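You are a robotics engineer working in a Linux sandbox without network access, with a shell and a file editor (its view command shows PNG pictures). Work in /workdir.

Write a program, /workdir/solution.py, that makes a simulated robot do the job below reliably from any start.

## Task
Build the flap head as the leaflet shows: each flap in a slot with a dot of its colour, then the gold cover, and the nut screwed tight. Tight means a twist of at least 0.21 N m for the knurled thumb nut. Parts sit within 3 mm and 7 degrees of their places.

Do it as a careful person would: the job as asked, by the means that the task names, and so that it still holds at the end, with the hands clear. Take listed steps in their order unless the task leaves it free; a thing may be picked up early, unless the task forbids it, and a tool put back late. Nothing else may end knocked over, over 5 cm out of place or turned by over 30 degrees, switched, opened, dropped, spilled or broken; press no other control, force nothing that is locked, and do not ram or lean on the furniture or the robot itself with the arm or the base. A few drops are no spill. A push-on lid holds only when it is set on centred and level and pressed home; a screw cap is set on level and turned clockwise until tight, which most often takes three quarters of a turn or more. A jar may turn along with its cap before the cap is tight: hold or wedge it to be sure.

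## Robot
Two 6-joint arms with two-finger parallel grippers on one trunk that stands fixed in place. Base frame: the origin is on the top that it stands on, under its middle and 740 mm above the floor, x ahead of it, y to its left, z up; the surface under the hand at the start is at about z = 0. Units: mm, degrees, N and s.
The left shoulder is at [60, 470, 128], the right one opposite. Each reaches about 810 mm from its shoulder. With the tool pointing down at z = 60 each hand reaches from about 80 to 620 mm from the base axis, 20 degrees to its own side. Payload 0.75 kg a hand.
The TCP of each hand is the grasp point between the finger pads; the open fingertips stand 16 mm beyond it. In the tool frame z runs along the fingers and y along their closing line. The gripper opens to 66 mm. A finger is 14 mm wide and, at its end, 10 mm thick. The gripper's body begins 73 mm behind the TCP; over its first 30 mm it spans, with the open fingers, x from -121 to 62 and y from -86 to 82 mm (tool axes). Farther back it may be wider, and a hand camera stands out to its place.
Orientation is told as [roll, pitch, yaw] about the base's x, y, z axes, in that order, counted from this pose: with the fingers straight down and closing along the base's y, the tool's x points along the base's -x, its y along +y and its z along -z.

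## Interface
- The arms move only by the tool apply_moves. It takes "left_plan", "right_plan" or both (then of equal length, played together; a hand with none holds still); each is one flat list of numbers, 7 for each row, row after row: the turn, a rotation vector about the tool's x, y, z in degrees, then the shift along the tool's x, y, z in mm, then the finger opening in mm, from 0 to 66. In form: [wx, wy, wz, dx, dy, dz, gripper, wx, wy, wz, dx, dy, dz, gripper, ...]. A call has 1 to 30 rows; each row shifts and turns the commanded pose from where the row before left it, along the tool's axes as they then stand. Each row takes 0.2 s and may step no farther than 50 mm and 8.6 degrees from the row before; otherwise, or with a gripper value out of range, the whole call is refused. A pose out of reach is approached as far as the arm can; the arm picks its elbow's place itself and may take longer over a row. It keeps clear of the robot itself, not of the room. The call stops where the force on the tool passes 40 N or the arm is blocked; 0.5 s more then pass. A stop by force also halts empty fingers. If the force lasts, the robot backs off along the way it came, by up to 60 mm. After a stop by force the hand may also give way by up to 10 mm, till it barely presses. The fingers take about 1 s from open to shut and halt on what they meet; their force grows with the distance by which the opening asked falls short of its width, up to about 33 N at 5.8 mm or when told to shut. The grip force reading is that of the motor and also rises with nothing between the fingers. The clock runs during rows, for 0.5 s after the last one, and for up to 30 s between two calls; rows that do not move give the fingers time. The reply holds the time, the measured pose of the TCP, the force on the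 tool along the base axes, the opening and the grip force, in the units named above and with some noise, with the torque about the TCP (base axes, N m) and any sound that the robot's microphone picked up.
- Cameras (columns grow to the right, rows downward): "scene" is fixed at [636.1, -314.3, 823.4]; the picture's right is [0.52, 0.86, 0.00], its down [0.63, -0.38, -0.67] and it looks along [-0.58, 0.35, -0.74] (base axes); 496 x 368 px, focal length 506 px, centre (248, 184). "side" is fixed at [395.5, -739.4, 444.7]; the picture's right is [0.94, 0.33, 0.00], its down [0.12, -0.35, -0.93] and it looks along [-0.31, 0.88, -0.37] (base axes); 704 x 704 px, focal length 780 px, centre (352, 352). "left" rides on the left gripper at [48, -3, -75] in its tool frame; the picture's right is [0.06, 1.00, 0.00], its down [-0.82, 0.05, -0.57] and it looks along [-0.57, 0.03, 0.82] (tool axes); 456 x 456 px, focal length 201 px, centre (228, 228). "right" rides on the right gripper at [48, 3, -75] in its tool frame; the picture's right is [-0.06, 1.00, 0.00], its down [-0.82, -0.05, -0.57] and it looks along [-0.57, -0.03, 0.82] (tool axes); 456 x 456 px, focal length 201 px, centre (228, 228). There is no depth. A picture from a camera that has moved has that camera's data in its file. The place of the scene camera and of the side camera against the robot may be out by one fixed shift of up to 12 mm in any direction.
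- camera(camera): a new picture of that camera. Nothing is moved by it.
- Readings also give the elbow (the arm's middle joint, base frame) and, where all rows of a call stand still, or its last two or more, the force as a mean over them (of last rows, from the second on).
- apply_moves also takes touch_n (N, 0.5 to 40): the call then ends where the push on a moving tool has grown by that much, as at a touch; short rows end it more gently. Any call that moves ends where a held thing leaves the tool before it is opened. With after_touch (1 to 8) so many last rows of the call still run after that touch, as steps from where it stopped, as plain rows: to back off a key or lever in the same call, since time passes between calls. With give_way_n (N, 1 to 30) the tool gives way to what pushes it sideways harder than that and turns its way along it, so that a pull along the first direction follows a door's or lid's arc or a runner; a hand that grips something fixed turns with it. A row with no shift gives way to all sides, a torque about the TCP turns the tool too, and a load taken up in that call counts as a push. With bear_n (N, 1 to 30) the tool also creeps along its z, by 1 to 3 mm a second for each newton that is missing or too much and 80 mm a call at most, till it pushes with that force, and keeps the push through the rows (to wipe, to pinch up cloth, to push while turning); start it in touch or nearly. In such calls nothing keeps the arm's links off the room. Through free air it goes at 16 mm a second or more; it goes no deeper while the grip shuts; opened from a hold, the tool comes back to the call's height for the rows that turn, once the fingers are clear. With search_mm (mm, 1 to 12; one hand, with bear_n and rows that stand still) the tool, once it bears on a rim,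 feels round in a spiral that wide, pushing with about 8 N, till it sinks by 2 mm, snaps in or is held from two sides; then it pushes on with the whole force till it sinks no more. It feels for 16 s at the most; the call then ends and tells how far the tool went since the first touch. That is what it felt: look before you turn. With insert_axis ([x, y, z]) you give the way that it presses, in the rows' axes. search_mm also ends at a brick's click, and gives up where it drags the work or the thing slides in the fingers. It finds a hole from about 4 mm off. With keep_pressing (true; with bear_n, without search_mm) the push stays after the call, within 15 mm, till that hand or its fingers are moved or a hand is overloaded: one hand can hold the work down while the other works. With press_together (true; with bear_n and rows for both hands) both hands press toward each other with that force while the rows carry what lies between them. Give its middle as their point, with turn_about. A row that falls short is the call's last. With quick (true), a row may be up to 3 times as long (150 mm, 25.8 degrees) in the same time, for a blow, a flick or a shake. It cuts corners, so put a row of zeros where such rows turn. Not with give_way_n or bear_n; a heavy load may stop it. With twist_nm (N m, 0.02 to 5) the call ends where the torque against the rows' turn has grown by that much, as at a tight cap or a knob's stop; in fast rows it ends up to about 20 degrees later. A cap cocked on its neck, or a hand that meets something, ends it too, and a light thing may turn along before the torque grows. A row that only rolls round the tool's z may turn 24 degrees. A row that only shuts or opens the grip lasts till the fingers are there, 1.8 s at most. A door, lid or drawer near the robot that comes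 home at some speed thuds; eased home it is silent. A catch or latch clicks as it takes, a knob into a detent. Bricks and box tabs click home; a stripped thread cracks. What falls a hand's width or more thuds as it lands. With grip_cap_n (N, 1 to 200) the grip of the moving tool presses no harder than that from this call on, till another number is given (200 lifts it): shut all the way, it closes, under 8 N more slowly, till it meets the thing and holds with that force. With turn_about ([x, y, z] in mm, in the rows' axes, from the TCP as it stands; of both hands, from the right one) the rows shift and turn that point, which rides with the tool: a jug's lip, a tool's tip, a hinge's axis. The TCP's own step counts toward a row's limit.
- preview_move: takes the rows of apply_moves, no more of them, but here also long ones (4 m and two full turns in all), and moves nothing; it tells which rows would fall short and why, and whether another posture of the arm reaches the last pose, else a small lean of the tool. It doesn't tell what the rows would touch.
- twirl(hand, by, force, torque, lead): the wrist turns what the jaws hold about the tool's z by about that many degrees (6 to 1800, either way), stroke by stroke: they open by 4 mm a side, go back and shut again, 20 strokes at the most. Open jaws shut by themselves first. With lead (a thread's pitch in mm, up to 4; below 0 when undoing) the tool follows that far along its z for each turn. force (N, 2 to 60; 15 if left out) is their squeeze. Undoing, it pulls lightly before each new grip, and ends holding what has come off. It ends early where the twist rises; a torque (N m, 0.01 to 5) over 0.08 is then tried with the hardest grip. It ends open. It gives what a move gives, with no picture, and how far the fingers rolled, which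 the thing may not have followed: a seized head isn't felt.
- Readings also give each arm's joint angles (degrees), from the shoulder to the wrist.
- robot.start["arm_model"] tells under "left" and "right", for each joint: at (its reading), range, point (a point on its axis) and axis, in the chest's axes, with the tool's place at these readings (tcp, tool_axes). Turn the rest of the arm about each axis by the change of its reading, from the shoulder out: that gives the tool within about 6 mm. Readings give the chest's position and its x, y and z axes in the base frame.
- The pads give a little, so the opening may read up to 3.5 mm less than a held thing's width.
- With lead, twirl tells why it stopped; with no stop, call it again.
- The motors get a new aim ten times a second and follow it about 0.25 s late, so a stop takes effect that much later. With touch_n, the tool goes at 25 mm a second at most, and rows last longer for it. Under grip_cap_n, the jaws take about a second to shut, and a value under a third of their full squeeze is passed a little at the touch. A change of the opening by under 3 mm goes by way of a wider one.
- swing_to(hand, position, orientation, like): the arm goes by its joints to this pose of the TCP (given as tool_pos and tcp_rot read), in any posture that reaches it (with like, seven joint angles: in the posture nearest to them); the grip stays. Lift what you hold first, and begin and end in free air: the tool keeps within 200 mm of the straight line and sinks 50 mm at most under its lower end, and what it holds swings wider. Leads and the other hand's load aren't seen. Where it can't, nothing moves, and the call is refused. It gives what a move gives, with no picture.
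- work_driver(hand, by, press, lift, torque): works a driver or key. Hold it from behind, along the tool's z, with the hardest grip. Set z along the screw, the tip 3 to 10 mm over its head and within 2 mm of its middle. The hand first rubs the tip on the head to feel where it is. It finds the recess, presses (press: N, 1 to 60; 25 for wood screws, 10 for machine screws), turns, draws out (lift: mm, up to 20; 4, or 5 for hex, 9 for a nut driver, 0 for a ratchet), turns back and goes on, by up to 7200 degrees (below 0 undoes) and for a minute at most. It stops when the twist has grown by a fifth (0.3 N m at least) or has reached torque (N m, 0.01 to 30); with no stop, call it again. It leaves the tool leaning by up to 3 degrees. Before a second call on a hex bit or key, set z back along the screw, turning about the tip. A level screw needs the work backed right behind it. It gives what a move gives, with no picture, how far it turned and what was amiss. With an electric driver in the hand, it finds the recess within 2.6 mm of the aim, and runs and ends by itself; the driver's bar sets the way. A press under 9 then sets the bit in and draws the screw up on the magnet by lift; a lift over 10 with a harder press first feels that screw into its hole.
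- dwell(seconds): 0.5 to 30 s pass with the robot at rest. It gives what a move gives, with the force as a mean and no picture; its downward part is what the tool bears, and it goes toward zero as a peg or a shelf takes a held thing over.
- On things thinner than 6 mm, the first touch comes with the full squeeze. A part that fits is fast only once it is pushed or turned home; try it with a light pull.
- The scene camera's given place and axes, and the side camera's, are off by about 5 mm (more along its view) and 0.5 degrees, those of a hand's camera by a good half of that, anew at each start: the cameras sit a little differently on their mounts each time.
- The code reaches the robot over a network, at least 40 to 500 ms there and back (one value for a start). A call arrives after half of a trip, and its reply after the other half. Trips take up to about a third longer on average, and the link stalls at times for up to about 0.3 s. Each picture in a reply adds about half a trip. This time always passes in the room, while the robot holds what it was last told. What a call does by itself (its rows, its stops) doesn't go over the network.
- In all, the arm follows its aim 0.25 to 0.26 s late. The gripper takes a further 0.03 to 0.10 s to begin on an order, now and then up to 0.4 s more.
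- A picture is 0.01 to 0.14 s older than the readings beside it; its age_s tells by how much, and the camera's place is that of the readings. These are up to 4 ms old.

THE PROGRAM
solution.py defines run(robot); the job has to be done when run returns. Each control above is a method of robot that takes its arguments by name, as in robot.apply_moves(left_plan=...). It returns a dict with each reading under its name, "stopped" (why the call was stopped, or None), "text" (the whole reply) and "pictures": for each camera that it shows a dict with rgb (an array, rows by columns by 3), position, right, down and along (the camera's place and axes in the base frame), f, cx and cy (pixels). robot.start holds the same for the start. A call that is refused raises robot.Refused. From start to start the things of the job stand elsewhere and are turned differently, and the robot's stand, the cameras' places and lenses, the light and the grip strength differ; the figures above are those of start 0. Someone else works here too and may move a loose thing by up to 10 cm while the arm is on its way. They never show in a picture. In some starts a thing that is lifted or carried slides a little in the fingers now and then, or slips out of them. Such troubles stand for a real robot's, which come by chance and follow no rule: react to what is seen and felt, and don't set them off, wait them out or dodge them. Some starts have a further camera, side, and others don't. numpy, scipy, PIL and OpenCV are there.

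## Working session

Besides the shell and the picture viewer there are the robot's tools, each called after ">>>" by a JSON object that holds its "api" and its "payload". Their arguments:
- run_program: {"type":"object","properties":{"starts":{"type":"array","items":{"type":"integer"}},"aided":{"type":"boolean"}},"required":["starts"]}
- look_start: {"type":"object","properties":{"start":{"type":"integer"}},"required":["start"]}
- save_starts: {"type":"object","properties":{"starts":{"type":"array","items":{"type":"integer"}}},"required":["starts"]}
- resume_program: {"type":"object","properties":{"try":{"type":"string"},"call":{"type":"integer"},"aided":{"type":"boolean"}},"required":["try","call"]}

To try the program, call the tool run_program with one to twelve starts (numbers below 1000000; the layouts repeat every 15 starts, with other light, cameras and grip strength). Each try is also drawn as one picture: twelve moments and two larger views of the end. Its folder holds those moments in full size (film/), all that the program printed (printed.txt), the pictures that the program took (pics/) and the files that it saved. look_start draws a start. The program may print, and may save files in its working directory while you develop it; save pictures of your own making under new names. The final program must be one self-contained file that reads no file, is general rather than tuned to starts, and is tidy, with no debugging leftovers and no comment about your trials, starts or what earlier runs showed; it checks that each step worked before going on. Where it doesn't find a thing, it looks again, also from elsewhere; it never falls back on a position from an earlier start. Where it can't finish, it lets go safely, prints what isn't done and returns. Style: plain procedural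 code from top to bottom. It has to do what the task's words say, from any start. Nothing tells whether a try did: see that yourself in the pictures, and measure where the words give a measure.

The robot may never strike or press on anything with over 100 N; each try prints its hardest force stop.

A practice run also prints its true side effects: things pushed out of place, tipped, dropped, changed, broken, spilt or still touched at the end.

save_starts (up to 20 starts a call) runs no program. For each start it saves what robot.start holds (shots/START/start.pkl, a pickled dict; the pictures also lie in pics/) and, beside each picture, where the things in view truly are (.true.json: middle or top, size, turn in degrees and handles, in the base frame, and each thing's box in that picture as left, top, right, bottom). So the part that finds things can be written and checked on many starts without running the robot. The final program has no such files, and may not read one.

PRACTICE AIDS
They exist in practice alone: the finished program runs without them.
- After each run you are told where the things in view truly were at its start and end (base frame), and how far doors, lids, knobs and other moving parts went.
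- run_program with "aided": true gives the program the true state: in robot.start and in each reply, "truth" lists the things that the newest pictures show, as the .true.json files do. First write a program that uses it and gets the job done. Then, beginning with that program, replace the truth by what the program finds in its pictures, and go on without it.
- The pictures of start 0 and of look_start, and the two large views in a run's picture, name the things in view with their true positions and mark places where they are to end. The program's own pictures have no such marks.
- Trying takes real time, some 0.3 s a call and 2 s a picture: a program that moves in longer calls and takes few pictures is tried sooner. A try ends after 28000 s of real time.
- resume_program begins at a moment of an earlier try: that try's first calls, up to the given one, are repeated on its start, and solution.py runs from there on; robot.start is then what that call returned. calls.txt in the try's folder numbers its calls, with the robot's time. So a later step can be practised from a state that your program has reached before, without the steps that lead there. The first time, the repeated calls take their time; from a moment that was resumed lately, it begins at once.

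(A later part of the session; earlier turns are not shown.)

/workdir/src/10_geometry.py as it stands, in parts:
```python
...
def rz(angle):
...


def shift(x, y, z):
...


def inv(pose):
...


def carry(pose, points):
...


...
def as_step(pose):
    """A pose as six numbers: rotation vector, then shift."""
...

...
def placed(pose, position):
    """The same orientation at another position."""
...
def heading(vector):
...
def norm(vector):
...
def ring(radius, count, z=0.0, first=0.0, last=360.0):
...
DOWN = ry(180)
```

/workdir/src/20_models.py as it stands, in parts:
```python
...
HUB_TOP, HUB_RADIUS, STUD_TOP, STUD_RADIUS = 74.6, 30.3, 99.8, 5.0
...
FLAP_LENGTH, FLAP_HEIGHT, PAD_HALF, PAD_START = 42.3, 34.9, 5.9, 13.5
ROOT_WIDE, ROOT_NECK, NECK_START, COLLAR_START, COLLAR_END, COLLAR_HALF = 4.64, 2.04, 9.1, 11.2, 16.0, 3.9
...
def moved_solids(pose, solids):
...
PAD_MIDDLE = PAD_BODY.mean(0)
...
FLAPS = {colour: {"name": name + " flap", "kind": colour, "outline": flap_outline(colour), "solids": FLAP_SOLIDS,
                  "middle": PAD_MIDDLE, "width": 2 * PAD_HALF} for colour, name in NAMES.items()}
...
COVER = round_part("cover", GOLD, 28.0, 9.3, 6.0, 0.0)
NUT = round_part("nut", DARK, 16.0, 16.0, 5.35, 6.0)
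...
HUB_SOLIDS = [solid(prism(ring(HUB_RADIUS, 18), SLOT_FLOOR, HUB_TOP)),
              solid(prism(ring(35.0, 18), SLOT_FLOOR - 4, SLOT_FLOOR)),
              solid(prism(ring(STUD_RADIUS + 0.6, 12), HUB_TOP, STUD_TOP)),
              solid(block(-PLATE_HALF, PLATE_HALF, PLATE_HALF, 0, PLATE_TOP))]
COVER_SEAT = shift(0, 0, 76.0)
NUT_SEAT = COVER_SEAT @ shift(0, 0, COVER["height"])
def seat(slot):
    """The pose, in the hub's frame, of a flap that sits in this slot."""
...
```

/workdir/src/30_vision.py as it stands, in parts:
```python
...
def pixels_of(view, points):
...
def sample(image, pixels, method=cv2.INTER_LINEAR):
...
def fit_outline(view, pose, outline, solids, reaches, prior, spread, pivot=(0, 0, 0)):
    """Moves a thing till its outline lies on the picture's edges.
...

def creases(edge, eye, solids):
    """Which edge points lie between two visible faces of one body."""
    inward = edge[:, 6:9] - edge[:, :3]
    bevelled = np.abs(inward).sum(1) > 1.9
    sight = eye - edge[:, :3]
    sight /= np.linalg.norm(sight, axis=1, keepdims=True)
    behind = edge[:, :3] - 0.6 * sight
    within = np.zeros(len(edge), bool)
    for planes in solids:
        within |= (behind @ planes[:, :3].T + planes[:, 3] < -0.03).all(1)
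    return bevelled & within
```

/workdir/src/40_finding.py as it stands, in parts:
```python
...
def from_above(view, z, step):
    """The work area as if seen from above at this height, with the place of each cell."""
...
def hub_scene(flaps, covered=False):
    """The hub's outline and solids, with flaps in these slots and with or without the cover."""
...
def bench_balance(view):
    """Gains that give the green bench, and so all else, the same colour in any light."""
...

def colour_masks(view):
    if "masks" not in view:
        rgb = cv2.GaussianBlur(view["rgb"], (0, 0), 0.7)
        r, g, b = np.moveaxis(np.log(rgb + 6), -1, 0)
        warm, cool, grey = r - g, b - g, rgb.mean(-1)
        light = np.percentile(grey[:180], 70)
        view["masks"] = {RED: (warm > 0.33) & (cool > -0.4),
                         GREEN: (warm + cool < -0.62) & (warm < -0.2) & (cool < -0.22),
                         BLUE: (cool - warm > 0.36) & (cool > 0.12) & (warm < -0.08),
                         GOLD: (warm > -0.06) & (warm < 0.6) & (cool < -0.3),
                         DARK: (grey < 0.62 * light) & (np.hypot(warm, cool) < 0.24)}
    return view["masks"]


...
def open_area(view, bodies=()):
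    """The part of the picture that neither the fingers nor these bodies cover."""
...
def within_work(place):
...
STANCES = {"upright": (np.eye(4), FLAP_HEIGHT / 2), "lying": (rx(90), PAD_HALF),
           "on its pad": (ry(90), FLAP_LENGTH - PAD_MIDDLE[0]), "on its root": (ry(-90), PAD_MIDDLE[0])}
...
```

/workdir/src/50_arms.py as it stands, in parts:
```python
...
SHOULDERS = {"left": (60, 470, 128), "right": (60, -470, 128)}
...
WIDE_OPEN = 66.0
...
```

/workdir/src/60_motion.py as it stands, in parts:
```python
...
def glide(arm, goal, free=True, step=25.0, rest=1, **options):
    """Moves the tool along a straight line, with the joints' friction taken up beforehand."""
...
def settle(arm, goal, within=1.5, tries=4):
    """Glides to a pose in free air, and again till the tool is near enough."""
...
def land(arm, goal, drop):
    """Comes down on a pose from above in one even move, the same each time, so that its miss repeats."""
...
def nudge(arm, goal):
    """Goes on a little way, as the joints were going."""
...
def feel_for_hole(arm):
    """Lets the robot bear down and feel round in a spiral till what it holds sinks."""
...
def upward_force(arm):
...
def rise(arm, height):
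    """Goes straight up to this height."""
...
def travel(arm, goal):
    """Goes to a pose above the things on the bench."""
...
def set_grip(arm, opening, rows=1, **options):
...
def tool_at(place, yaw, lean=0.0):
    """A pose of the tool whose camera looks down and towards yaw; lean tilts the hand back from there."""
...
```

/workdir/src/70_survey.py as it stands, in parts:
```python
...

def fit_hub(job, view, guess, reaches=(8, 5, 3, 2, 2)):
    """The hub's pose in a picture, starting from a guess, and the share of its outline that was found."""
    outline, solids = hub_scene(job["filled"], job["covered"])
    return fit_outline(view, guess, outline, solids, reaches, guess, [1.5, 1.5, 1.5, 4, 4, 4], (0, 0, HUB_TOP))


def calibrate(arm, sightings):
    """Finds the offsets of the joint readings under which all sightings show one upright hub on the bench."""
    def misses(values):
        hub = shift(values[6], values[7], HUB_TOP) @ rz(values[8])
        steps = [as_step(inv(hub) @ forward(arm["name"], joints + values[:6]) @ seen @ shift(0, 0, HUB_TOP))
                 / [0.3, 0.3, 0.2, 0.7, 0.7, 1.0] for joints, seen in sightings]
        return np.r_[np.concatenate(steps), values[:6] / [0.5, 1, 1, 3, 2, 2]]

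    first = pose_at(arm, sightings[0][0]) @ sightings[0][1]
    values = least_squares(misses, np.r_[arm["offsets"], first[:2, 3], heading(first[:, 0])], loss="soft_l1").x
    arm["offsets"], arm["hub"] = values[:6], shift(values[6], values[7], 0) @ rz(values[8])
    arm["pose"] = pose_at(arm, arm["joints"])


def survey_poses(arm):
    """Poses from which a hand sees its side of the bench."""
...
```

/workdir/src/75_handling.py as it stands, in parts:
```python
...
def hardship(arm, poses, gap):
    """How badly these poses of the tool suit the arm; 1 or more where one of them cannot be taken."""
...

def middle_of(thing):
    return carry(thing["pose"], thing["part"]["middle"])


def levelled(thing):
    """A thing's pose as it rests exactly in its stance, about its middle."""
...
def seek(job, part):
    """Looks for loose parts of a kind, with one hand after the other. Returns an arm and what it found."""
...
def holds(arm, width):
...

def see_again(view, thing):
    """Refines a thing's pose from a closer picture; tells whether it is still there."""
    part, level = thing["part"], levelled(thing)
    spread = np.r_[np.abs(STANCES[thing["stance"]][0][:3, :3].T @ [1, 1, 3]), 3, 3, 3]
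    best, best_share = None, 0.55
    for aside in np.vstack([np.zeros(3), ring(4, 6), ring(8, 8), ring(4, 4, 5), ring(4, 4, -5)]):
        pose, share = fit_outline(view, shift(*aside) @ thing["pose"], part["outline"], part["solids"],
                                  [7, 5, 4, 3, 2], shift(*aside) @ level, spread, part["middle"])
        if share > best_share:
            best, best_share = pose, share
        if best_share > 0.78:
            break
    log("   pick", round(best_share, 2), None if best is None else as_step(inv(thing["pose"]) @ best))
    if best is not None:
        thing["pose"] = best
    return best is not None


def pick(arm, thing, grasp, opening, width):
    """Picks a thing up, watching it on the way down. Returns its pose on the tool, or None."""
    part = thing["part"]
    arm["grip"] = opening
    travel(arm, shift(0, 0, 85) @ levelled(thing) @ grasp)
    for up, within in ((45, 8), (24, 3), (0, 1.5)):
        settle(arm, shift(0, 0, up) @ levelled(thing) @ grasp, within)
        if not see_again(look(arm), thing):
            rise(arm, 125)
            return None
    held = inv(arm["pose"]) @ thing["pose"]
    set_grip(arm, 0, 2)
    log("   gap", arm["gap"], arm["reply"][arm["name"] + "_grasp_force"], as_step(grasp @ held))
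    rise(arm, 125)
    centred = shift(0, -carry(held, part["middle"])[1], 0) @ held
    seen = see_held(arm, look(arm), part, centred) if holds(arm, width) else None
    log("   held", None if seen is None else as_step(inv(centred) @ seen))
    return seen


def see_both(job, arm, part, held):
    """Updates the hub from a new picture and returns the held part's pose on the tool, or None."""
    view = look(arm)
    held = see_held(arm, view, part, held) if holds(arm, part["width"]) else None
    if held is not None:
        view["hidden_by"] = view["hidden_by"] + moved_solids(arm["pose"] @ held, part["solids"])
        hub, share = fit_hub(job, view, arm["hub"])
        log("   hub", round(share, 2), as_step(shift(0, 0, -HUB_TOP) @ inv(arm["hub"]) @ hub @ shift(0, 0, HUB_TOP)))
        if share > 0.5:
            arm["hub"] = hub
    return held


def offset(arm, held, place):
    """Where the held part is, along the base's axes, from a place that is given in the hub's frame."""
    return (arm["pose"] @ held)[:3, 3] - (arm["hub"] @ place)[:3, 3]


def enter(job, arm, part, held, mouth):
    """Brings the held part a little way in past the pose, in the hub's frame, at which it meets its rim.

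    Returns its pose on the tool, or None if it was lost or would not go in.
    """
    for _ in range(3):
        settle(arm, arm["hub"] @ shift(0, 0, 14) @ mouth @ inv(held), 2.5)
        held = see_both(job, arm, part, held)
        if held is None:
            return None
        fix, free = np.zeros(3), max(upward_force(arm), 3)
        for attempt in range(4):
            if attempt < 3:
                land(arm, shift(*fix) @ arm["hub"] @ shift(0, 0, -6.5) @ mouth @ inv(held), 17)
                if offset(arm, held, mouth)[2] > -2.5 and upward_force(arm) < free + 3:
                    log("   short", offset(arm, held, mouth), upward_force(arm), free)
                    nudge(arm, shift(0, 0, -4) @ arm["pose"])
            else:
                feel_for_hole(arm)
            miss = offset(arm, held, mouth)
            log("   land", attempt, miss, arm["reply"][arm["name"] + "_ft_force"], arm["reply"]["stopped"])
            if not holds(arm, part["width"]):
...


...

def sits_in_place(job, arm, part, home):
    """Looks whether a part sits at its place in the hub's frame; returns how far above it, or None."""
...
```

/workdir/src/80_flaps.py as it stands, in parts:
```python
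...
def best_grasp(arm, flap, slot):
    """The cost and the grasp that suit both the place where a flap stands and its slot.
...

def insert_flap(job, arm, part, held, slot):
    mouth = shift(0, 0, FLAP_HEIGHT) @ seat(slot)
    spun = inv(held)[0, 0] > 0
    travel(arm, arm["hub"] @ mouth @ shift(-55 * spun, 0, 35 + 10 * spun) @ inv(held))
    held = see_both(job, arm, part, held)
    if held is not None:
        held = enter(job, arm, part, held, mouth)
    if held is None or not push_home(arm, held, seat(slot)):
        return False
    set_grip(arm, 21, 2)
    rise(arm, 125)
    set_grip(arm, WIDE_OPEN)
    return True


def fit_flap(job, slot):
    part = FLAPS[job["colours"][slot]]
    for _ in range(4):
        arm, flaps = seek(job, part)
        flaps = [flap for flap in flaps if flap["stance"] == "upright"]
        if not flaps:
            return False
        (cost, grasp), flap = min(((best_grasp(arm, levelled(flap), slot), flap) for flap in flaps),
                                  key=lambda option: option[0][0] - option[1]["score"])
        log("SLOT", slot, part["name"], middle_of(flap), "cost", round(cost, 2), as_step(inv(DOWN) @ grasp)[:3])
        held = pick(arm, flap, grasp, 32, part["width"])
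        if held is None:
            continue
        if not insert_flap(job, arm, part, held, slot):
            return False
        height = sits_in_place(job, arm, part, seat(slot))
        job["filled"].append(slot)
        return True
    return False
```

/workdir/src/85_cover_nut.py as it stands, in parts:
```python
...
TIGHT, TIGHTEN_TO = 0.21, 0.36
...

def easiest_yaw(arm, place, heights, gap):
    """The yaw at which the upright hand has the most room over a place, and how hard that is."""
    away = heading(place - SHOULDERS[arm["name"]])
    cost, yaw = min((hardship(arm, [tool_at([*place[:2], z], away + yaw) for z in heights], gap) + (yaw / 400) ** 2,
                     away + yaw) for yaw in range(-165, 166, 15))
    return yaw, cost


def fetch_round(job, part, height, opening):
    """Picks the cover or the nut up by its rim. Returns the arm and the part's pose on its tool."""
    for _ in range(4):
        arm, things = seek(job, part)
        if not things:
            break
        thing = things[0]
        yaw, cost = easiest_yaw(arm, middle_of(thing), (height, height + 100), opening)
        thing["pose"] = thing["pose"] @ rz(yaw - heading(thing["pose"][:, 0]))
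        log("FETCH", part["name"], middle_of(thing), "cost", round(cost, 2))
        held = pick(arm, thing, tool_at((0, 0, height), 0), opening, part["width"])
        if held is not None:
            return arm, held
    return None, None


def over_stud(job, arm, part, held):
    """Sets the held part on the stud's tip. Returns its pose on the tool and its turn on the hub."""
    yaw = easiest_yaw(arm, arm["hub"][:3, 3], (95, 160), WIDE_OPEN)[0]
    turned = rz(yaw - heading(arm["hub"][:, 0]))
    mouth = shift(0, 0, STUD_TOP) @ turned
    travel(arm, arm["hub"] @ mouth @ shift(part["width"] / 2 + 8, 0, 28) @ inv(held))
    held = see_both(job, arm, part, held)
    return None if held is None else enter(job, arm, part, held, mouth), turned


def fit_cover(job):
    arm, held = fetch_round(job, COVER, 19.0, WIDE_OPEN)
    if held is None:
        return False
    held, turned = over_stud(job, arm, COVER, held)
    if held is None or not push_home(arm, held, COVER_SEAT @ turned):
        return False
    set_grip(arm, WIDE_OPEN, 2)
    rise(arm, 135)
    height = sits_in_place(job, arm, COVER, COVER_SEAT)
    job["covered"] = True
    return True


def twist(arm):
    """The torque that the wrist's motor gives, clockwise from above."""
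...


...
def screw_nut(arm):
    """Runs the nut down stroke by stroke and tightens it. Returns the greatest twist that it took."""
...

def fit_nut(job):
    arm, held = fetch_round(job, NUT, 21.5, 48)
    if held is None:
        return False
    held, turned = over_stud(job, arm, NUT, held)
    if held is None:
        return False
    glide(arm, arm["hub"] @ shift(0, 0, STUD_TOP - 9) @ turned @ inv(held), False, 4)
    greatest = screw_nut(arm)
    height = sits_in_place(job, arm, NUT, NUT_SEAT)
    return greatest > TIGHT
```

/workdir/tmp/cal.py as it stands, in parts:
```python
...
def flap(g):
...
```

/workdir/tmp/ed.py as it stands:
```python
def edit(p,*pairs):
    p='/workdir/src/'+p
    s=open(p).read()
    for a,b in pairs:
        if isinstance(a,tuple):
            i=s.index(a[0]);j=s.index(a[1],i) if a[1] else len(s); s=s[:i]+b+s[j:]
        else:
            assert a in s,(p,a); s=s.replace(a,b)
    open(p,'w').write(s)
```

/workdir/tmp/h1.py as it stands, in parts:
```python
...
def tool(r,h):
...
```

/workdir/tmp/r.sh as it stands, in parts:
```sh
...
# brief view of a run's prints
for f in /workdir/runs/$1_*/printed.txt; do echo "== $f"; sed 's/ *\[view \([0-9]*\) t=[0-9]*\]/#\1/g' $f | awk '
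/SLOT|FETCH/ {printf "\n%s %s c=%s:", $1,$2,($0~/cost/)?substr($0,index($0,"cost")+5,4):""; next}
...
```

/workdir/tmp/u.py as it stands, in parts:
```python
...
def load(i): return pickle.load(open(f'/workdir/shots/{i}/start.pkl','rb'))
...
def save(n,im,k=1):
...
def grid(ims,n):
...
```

View /workdir/tmp/z.png

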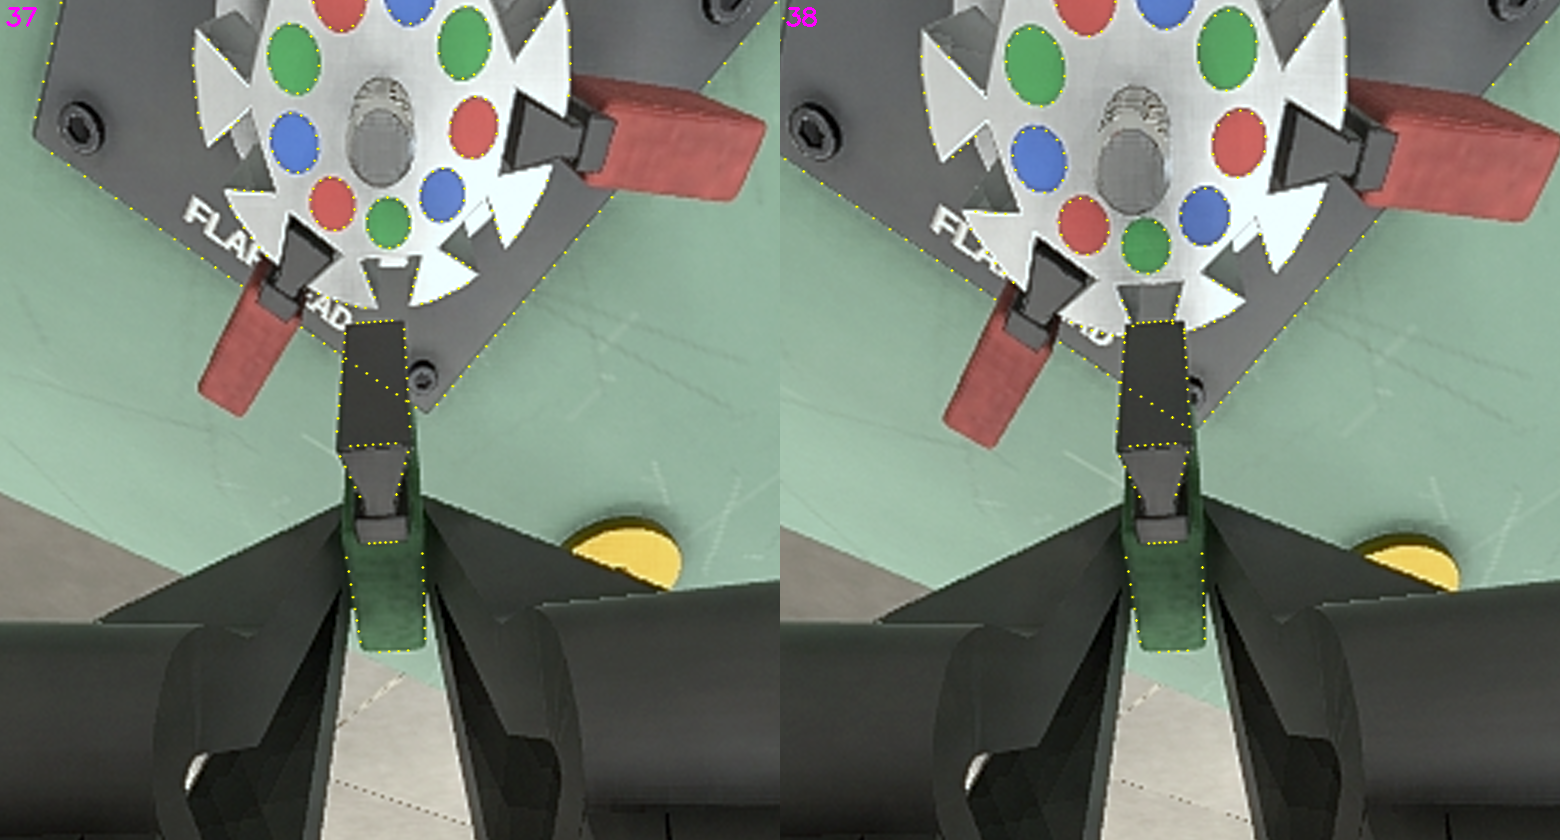

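View /workdir/runs/019_start1/film.png

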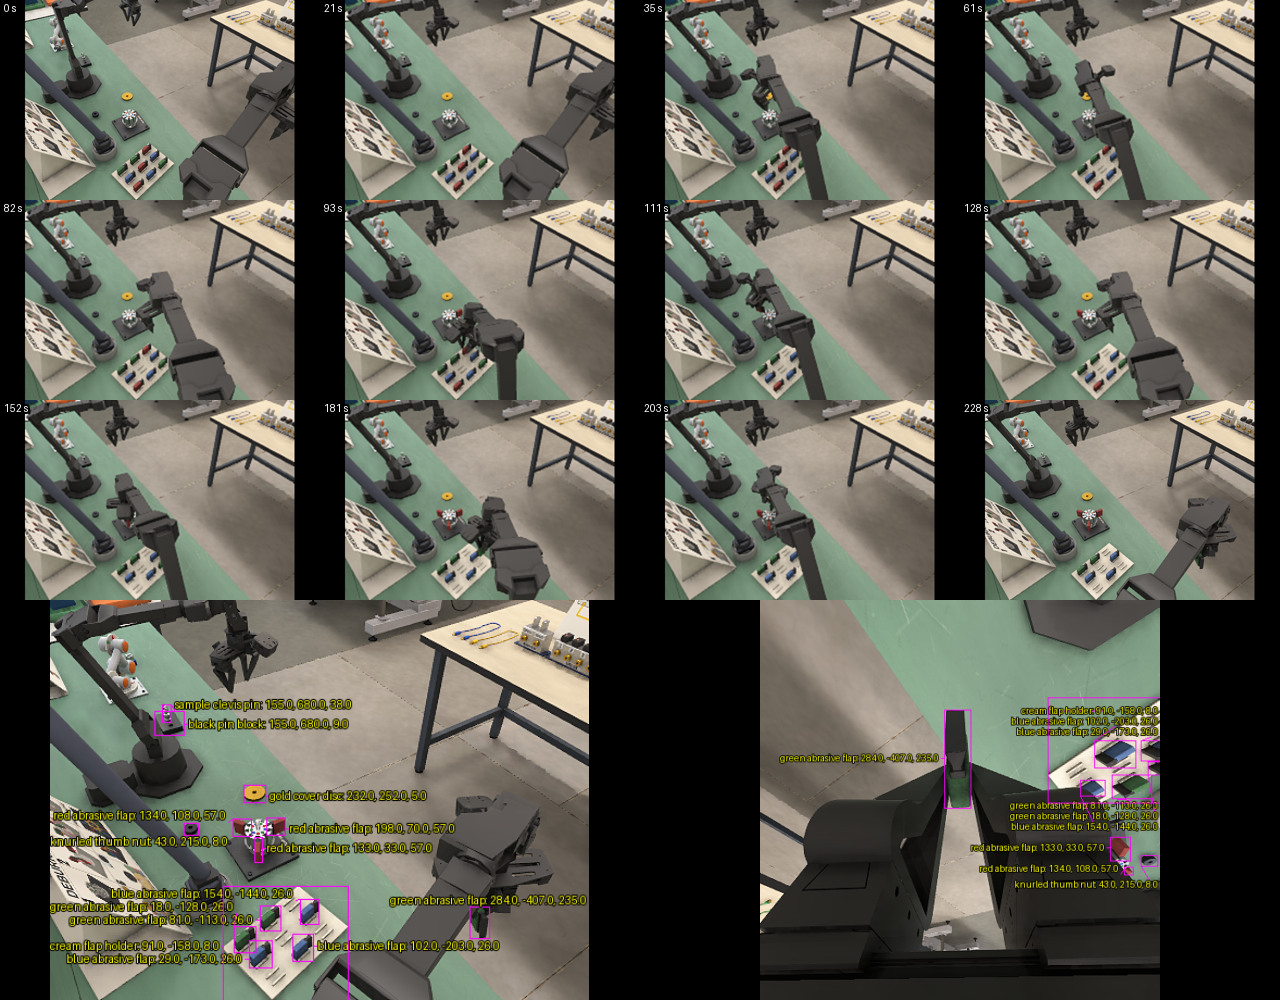

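```bash
cd /workdir/tmp && cat > e.py <<'EOF'
from ed import edit
edit('30_vision.py',
('''def creases(edge''','''def fit_nearby(view, guess, outline, solids, spread, pivot, prior=None):
    """Fits an outline from a guess and, while much of it finds no edge, from places round that guess."""
    best = guess, 0.0
    for aside in np.vstack([np.zeros(3), ring(4, 6), ring(8, 8), ring(4, 4, 5), ring(4, 4, -5)]):
        fit = fit_outline(view, shift(*aside) @ guess, outline, solids, [7, 5, 4, 3, 2],
                          shift(*aside) @ (guess if prior is None else prior), spread, pivot)
        best = max(best, fit, key=lambda fit: fit[1])
        if best[1] > 0.76:
            break
    return best


def creases(edge'''))
edit('40_finding.py',
('''def colour_masks(view):''','''def bare_bench(view, radius):
    """Places that have nothing but bench within this radius."""
    step = 3
    rgb, places, seen = from_above(view, 0, step)
    seen &= sample(open_area(view).astype(np.float32), pixels_of(view, places).clip(-10, 2000)) > 0.9
    r, g, b = np.moveaxis(np.log(cv2.medianBlur(rgb, 3) + 6), -1, 0)
    bench = seen & (np.abs(r - g + 0.22) < 0.11) & (np.abs(b - g + 0.14) < 0.1)
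    return places[step * cv2.distanceTransform(np.pad(bench, 1).astype(np.uint8), cv2.DIST_L2, 5)[1:-1, 1:-1] > radius]


def colour_masks(view):'''))
edit('70_survey.py',
(('def fit_hub','def calibrate'),'''def fit_hub(job, view, guess):
    """The hub's pose in a picture, starting from a guess, and the share of its outline that was found."""
    outline, solids = hub_scene(job["filled"], job["covered"])
    return fit_nearby(view, guess, outline, solids, [1.5, 1.5, 1.5, 4, 4, 4], (0, 0, HUB_TOP))


'''))
edit('75_handling.py',
(('def see_again','def pick'),'''def see_again(view, thing):
    """Refines a thing's pose from a closer picture; tells whether it is still there."""
    part = thing["part"]
    spread = np.r_[np.abs(STANCES[thing["stance"]][0][:3, :3].T @ [1, 1, 3]), 3, 3, 3]
    pose, share = fit_nearby(view, thing["pose"], part["outline"], part["solids"], spread, part["middle"],
                             levelled(thing))
    log("   pick", round(share, 2), as_step(inv(thing["pose"]) @ pose))
    if share > 0.55:
        thing["pose"] = pose
    return share > 0.55


'''),
(('def see_both','def offset'),'''def free_place(arm, poses_for):
    """The piece of bare bench, and the yaw there, that give the tool's easiest poses; None if there is none."""
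    for pose in survey_poses(arm)[::-1]:
        travel(arm, pose)
        spots = [spot for spot in bare_bench(look(arm), 45) if within_work(spot) and arm["side"] * spot[1] > 0]
        spots.sort(key=lambda spot: norm(spot[:2] - [230, arm["side"] * 210]))
        places = [shift(*spot) @ rz(yaw) for spot in spots[:600:75] for yaw in range(0, 360, 30)]
        costs = [hardship(arm, poses_for(place), WIDE_OPEN) + 0.001 * k for k, place in enumerate(places)]
        log("   free", len(spots), min(costs, default=None))
        if min(costs, default=1) < 0.7:
            return places[np.argmin(costs)]
    return None


def put_down(arm, held):
    """Stands what the hand holds on bare bench; held is its pose on the tool, or None if that is not known."""
    rise(arm, 125)
    if arm["grip"] < 1 and arm["gap"] > 2:
        grasp = tool_at((0, 0, 22), 0) if held is None else inv(held)
        place = free_place(arm, lambda place: [shift(0, 0, up) @ place @ grasp for up in (0, 50, 110)])
        if place is None:
            place = placed(arm["pose"] @ inv(grasp), [*arm["pose"][:2, 3], 0])
        log("PUT DOWN", place[:3, 3], held is None)
        travel(arm, shift(0, 0, 100) @ place @ grasp)
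        settle(arm, shift(0, 0, 30) @ place @ grasp, 3)
        glide(arm, shift(0, 0, -3) @ place @ grasp, False, 4, touch_n=12)
    set_grip(arm, WIDE_OPEN, 4)
    rise(arm, 125)


def see_both(job, arm, part, held):
    """Updates the hub from a new picture and returns the held part's pose on the tool; None if one is not seen."""
    for _ in range(2):
        if not holds(arm, part["width"]):
            break
        view = look(arm)
        seen = see_held(arm, view, part, held)
        if seen is not None:
            view["hidden_by"] = view["hidden_by"] + moved_solids(arm["pose"] @ seen, part["solids"])
            hub, share = fit_hub(job, view, arm["hub"])
            log("   hub", round(share, 2), as_step(shift(0, 0, -HUB_TOP) @ inv(arm["hub"]) @ hub @ shift(0, 0, HUB_TOP)), as_step(inv(held) @ seen))
            if share > 0.5:
                arm["hub"] = hub
                return seen
        log("   BOTH FAILED", seen is None)
        glide(arm, shift(0, 0, 10) @ arm["pose"] @ shift(-10, 0, 0))
    return None


'''),
(('def enter','def sits_in_place'),'''def has_entered(arm, held, mouth):
    miss = offset(arm, held, mouth)
    return miss[2] < -2.5 and norm(miss[:2]) < 3.5


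def enter(job, arm, part, held, mouth):
    """Brings the held part a little way in past the pose, in the hub's frame, at which it meets its rim.

    Returns its pose on the tool, or None if that is no longer known, and whether it went in.
    """
    for _ in range(3):
        if held is None or hardship(arm, [arm["hub"] @ mouth @ inv(held)], arm["gap"]) > 2:
            break
        settle(arm, arm["hub"] @ shift(0, 0, 14) @ mouth @ inv(held), 2.5)
        held = see_both(job, arm, part, held)
        if held is None:
            break
        fix, free = np.zeros(3), max(upward_force(arm), 3)
        for attempt in range(4):
            if attempt < 3:
                land(arm, shift(*fix) @ arm["hub"] @ shift(0, 0, -6.5) @ mouth @ inv(held), 17)
                if offset(arm, held, mouth)[2] > -2.5 and upward_force(arm) < free + 3:
                    log("   short", offset(arm, held, mouth), upward_force(arm), free)
                    nudge(arm, shift(0, 0, -4) @ arm["pose"])
            else:
                feel_for_hole(arm)
            miss = offset(arm, held, mouth)
            log("   land", attempt, miss, arm["reply"][arm["name"] + "_ft_force"], arm["reply"]["stopped"])
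            if not holds(arm, part["width"]):
                return None, False
            if has_entered(arm, held, mouth):
                view = look(arm)
                view["hidden_by"] = view["hidden_by"] + moved_solids(arm["hub"], HUB_SOLIDS)
                seen = see_held(arm, view, part, held)
                log("   in", None if seen is None else (offset(arm, seen, mouth), as_step(inv(held) @ seen)))
                if seen is not None and has_entered(arm, seen, shift(0, 0, 1) @ mouth):
                    return seen, True
                break
            fix[:2] -= 0.7 * miss[:2].clip(-4, 4)
        rise(arm, (arm["hub"] @ mouth @ inv(held))[2, 3] + 16)
    return held, False


def push_home(arm, held, home):
    """Pushes the held part down to its place in the hub's frame; returns how far above it the part stays."""
    glide(arm, arm["hub"] @ shift(0, 0, -2.5) @ home @ inv(held), False, 7)
    for _ in range(3):
        log("   home", offset(arm, held, home), arm["reply"][arm["name"] + "_ft_force"], arm["reply"]["stopped"])
        if offset(arm, held, home)[2] < 2 or upward_force(arm) > 20:
            break
        nudge(arm, shift(0, 0, -3) @ arm["pose"])
    return offset(arm, held, home)[2]


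'''),
('''    rise(arm, 125)
    centred = shift(0, -carry(held, part["middle"])[1], 0) @ held
    seen = see_held(arm, look(arm), part, centred) if holds(arm, width) else None
    log("   held", None if seen is None else as_step(inv(centred) @ seen))
    return seen''','''    rise(arm, 125)
    centred = shift(0, -carry(held, part["middle"])[1], 0) @ held
    seen = see_held(arm, look(arm), part, centred) if holds(arm, width) else None
    log("   held", None if seen is None else as_step(inv(centred) @ seen), arm["gap"])
    if seen is None:
        put_down(arm, None)
    return seen'''))
edit('80_flaps.py',
(('def insert_flap',None),'''def insert_flap(job, arm, part, held, slot):
    """Slides the held flap into its slot and lets go; if it will not go in, it is put down."""
    mouth = shift(0, 0, FLAP_HEIGHT) @ seat(slot)
    spun = inv(held)[0, 0] > 0
    travel(arm, arm["hub"] @ mouth @ shift(-55 * spun, 0, 35 + 10 * spun) @ inv(held))
    held, entered = enter(job, arm, part, see_both(job, arm, part, held), mouth)
    if not entered or push_home(arm, held, seat(slot)) > 18:
        put_down(arm, held)
        return
    set_grip(arm, 21, 2)
    rise(arm, 125)
    set_grip(arm, WIDE_OPEN)


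def press_flap(arm, slot):
    """Presses a flap that sticks in its slot down with the shut fingers, on its root."""
    root = carry(arm["hub"] @ seat(slot), [NECK_START, 0, FLAP_HEIGHT + 17])
    yaw = easiest_yaw(arm, root, (root[2], 150), 0)[0]
    arm["grip"] = 0.0
    travel(arm, tool_at(root + [0, 0, 50], yaw))
    settle(arm, tool_at(root + [0, 0, 30], yaw))
    glide(arm, tool_at(root - [0, 0, 5], yaw), False, 5, touch_n=20)
    rise(arm, 135)
    set_grip(arm, WIDE_OPEN, 4)


def flap_is_in(job, arm, part, slot):
    """Looks whether a flap is in this slot, and sees that it is all the way down."""
    height = sits_in_place(job, arm, part, seat(slot))
    if height is None or height > 3:
        view_hub(arm)
        height = sits_in_place(job, arm, part, seat(slot))
    if height is not None and height > 3:
        log("PRESS")
        press_flap(arm, slot)
    return height is not None


def fit_flap(job, slot):
    part = FLAPS[job["colours"][slot]]
    for _ in range(6):
        arm, flaps = seek(job, part)
        flaps = [flap for flap in flaps if flap["stance"] == "upright"]
        if not flaps:
            return False
        (cost, grasp), flap = min(((best_grasp(arm, levelled(flap), slot), flap) for flap in flaps),
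                                  key=lambda option: option[0][0] - option[1]["score"])
        log("SLOT", slot, part["name"], middle_of(flap), "cost", round(cost, 2), as_step(inv(DOWN) @ grasp)[:3])
        held = pick(arm, flap, grasp, 32, part["width"])
        if held is None:
            continue
        insert_flap(job, arm, part, held, slot)
        if arm["grip"] and near_hub(arm) and flap_is_in(job, arm, part, slot):
            job["filled"].append(slot)
            return True
    return False
'''))
edit('80_flaps.py',
('''        put_down(arm, held)
        return
''','''        put_down(arm, held)
        return False
'''),
('''    set_grip(arm, WIDE_OPEN)


def press''','''    set_grip(arm, WIDE_OPEN)
    return True


def press'''),
('''        if held is None:
            continue
        insert_flap(job, arm, part, held, slot)
        if arm["grip"] and near_hub(arm) and flap_is_in(job, arm, part, slot):''','''        if held is not None and insert_flap(job, arm, part, held, slot) and flap_is_in(job, arm, part, slot):'''),
('''        view_hub(arm)
''','''        view_hub(arm, carry(arm["hub"] @ seat(slot), PAD_MIDDLE))
'''))
edit('75_handling.py',
('''def sits_in_place''','''def view_hub(arm, place):
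    """Takes the hand where its camera sees a place on the hub at a slant, from the side."""
    centre, options = arm["hub"][:3, 3], []
    for yaw in range(0, 360, 15):
        pose = tool_at(carry(shift(*centre) @ rz(yaw), [-110, 0, 150]), yaw, 25)
        facing = -carry(rz(yaw), [1, 0, 0])[:2] @ (place - centre)[:2] / max(norm((place - centre)[:2]), 1)
        options.append((hardship(arm, [pose], WIDE_OPEN + 40) + 0.2 * abs(facing - 0.4), yaw, pose))
    rise(arm, 135)
    travel(arm, min(options)[2])


def sits_in_place'''),
('''def middle_of''','''def easiest_yaw(arm, place, heights, gap):
    """The yaw at which the upright hand has the most room over a place, and how hard that is."""
    away = heading(place - SHOULDERS[arm["name"]])
    cost, yaw = min((hardship(arm, [tool_at([*place[:2], z], away + yaw) for z in heights], gap) + (yaw / 400) ** 2,
                     away + yaw) for yaw in range(-165, 166, 15))
    return yaw, cost


def middle_of'''))
edit('85_cover_nut.py',
(('def easiest_yaw','def twist'),'''def fetch_round(job, part, height, opening):
    """Picks the cover or the nut up by its rim. Returns the arm and the part's pose on its tool."""
    for _ in range(4):
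        arm, things = seek(job, part)
        if not things:
            break
        thing = things[0]
        yaw, cost = easiest_yaw(arm, middle_of(thing), (height, height + 100), opening)
        thing["pose"] = thing["pose"] @ rz(yaw - heading(thing["pose"][:, 0]))
        log("FETCH", part["name"], middle_of(thing), "cost", round(cost, 2))
        held = pick(arm, thing, tool_at((0, 0, height), 0), opening, part["width"])
        if held is not None:
            return arm, held
    return None, None


def over_stud(job, part, height, opening):
    """Fetches the cover or the nut and sets it on the stud's tip.

    Returns the arm, or None, and the part's pose on the tool as if it were not turned on the hub.
    """
    for _ in range(4):
        arm, held = fetch_round(job, part, height, opening)
        if held is None:
            break
        yaw = easiest_yaw(arm, arm["hub"][:3, 3], (95, 160), WIDE_OPEN)[0]
        turned = rz(yaw - heading(arm["hub"][:, 0]))
        mouth = shift(0, 0, STUD_TOP) @ turned
        travel(arm, arm["hub"] @ mouth @ shift(part["width"] / 2 + 8, 0, 28) @ inv(held))
        held, entered = enter(job, arm, part, see_both(job, arm, part, held), mouth)
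        if entered:
            return arm, held @ inv(turned)
        put_down(arm, held)
    return None, None


def fit_cover(job):
    arm, held = over_stud(job, COVER, 19.0, WIDE_OPEN)
    if arm is None:
        return False
    push_home(arm, held, COVER_SEAT)
    set_grip(arm, WIDE_OPEN, 2)
    rise(arm, 135)
    height = sits_in_place(job, arm, COVER, COVER_SEAT)
    job["covered"] = True
    return True


'''),
(('def fit_nut',None),'''def fit_nut(job):
    arm, held = over_stud(job, NUT, 21.5, 48)
    if arm is None:
        return False
    glide(arm, arm["hub"] @ shift(0, 0, STUD_TOP - 9) @ inv(held), False, 4)
    greatest = screw_nut(arm)
    height = sits_in_place(job, arm, NUT, NUT_SEAT)
    view_hub(arm, arm["hub"][:3, 3])
    height = sits_in_place(job, arm, NUT, NUT_SEAT)
    height = sits_in_place(job, arm, COVER, COVER_SEAT)
    return greatest > TIGHT
'''))
EOF
python e.py && cat > dev.py <<'EOF'


import pickle
np.set_printoptions(precision=2,suppress=True,linewidth=170)
VIEWS=[]
LOG=open('log.txt','w')
def log(*a,**k): print(*a,file=LOG,flush=True,**k)
_look=look
def look(arm):
    v=_look(arm)
    VIEWS.append({'rgb':v['rgb'].clip(0,255).astype(np.uint8),**{k:v[k] for k in ('camera','f','centre','fingers','hidden_by')},'tool':arm['pose'],'hub':arm['hub'],'gap':arm['gap'],'name':arm['name'],'joints':arm['joints'],'fits':[],'clock':arm['reply']['clock']})
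    v['n']=len(VIEWS)-1
    log('      [view %d t=%.0f]'%(v['n'],arm['reply']['clock']),end='')
    return v
_see_held=see_held
def see_held(arm,view,part,held):
    r=_see_held(arm,view,part,held)
    VIEWS[view['n']]['fits'].append(('held',None if r is None else arm['pose']@r,part['outline'],part['solids']))
    return r
_fit_hub=fit_hub
def fit_hub(job,view,guess,*a):
    r=_fit_hub(job,view,guess,*a)
    VIEWS[view['n']]['fits'].append(('hub',r[0],list(job['filled']),job['covered']))
    return r
_see_again=see_again
def see_again(view,thing):
    r=_see_again(view,thing)
    VIEWS[view['n']]['fits'].append(('again',thing['pose'],thing['part']['outline'],thing['part']['solids']))
    return r
def dump(): pickle.dump(VIEWS,open('views.pkl','wb'))
_run=run
def run(robot):
    try: _run(robot)
    finally: dump()
EOF
sed -i 's#printed.txt#log.txt#' r.sh; ./build.sh tmp/dev.py; cat > t.py <<'EOF'
from lib import *
ims=[]
for run,i in (('019_start1',8),('019_start7',0),('019_start4',8),('019_start3',0),('019_start5',4),('019_start2',0)):
    v=pickle.load(open(f'/workdir/runs/{run}/views.pkl','rb'))[i];v['rgb']=v['rgb'].astype(np.float32)
    if i in (0,4): v['rgb']*=bench_balance(v).astype(np.float32)
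    im=v['rgb'].clip(0,255).astype(np.uint8).copy()
    for rad,col in ((3,(255,255,0)),(45,(255,0,255))):
        p=bare_bench(v,rad)
        for u,w in pixels_of(v,p[::2]) if len(p) else []: im[int(w),int(u)]=col
    ims.append(im)
save('z.png',grid(ims,3))
EOF
python t.py
```

```text
1538 solution.py
```

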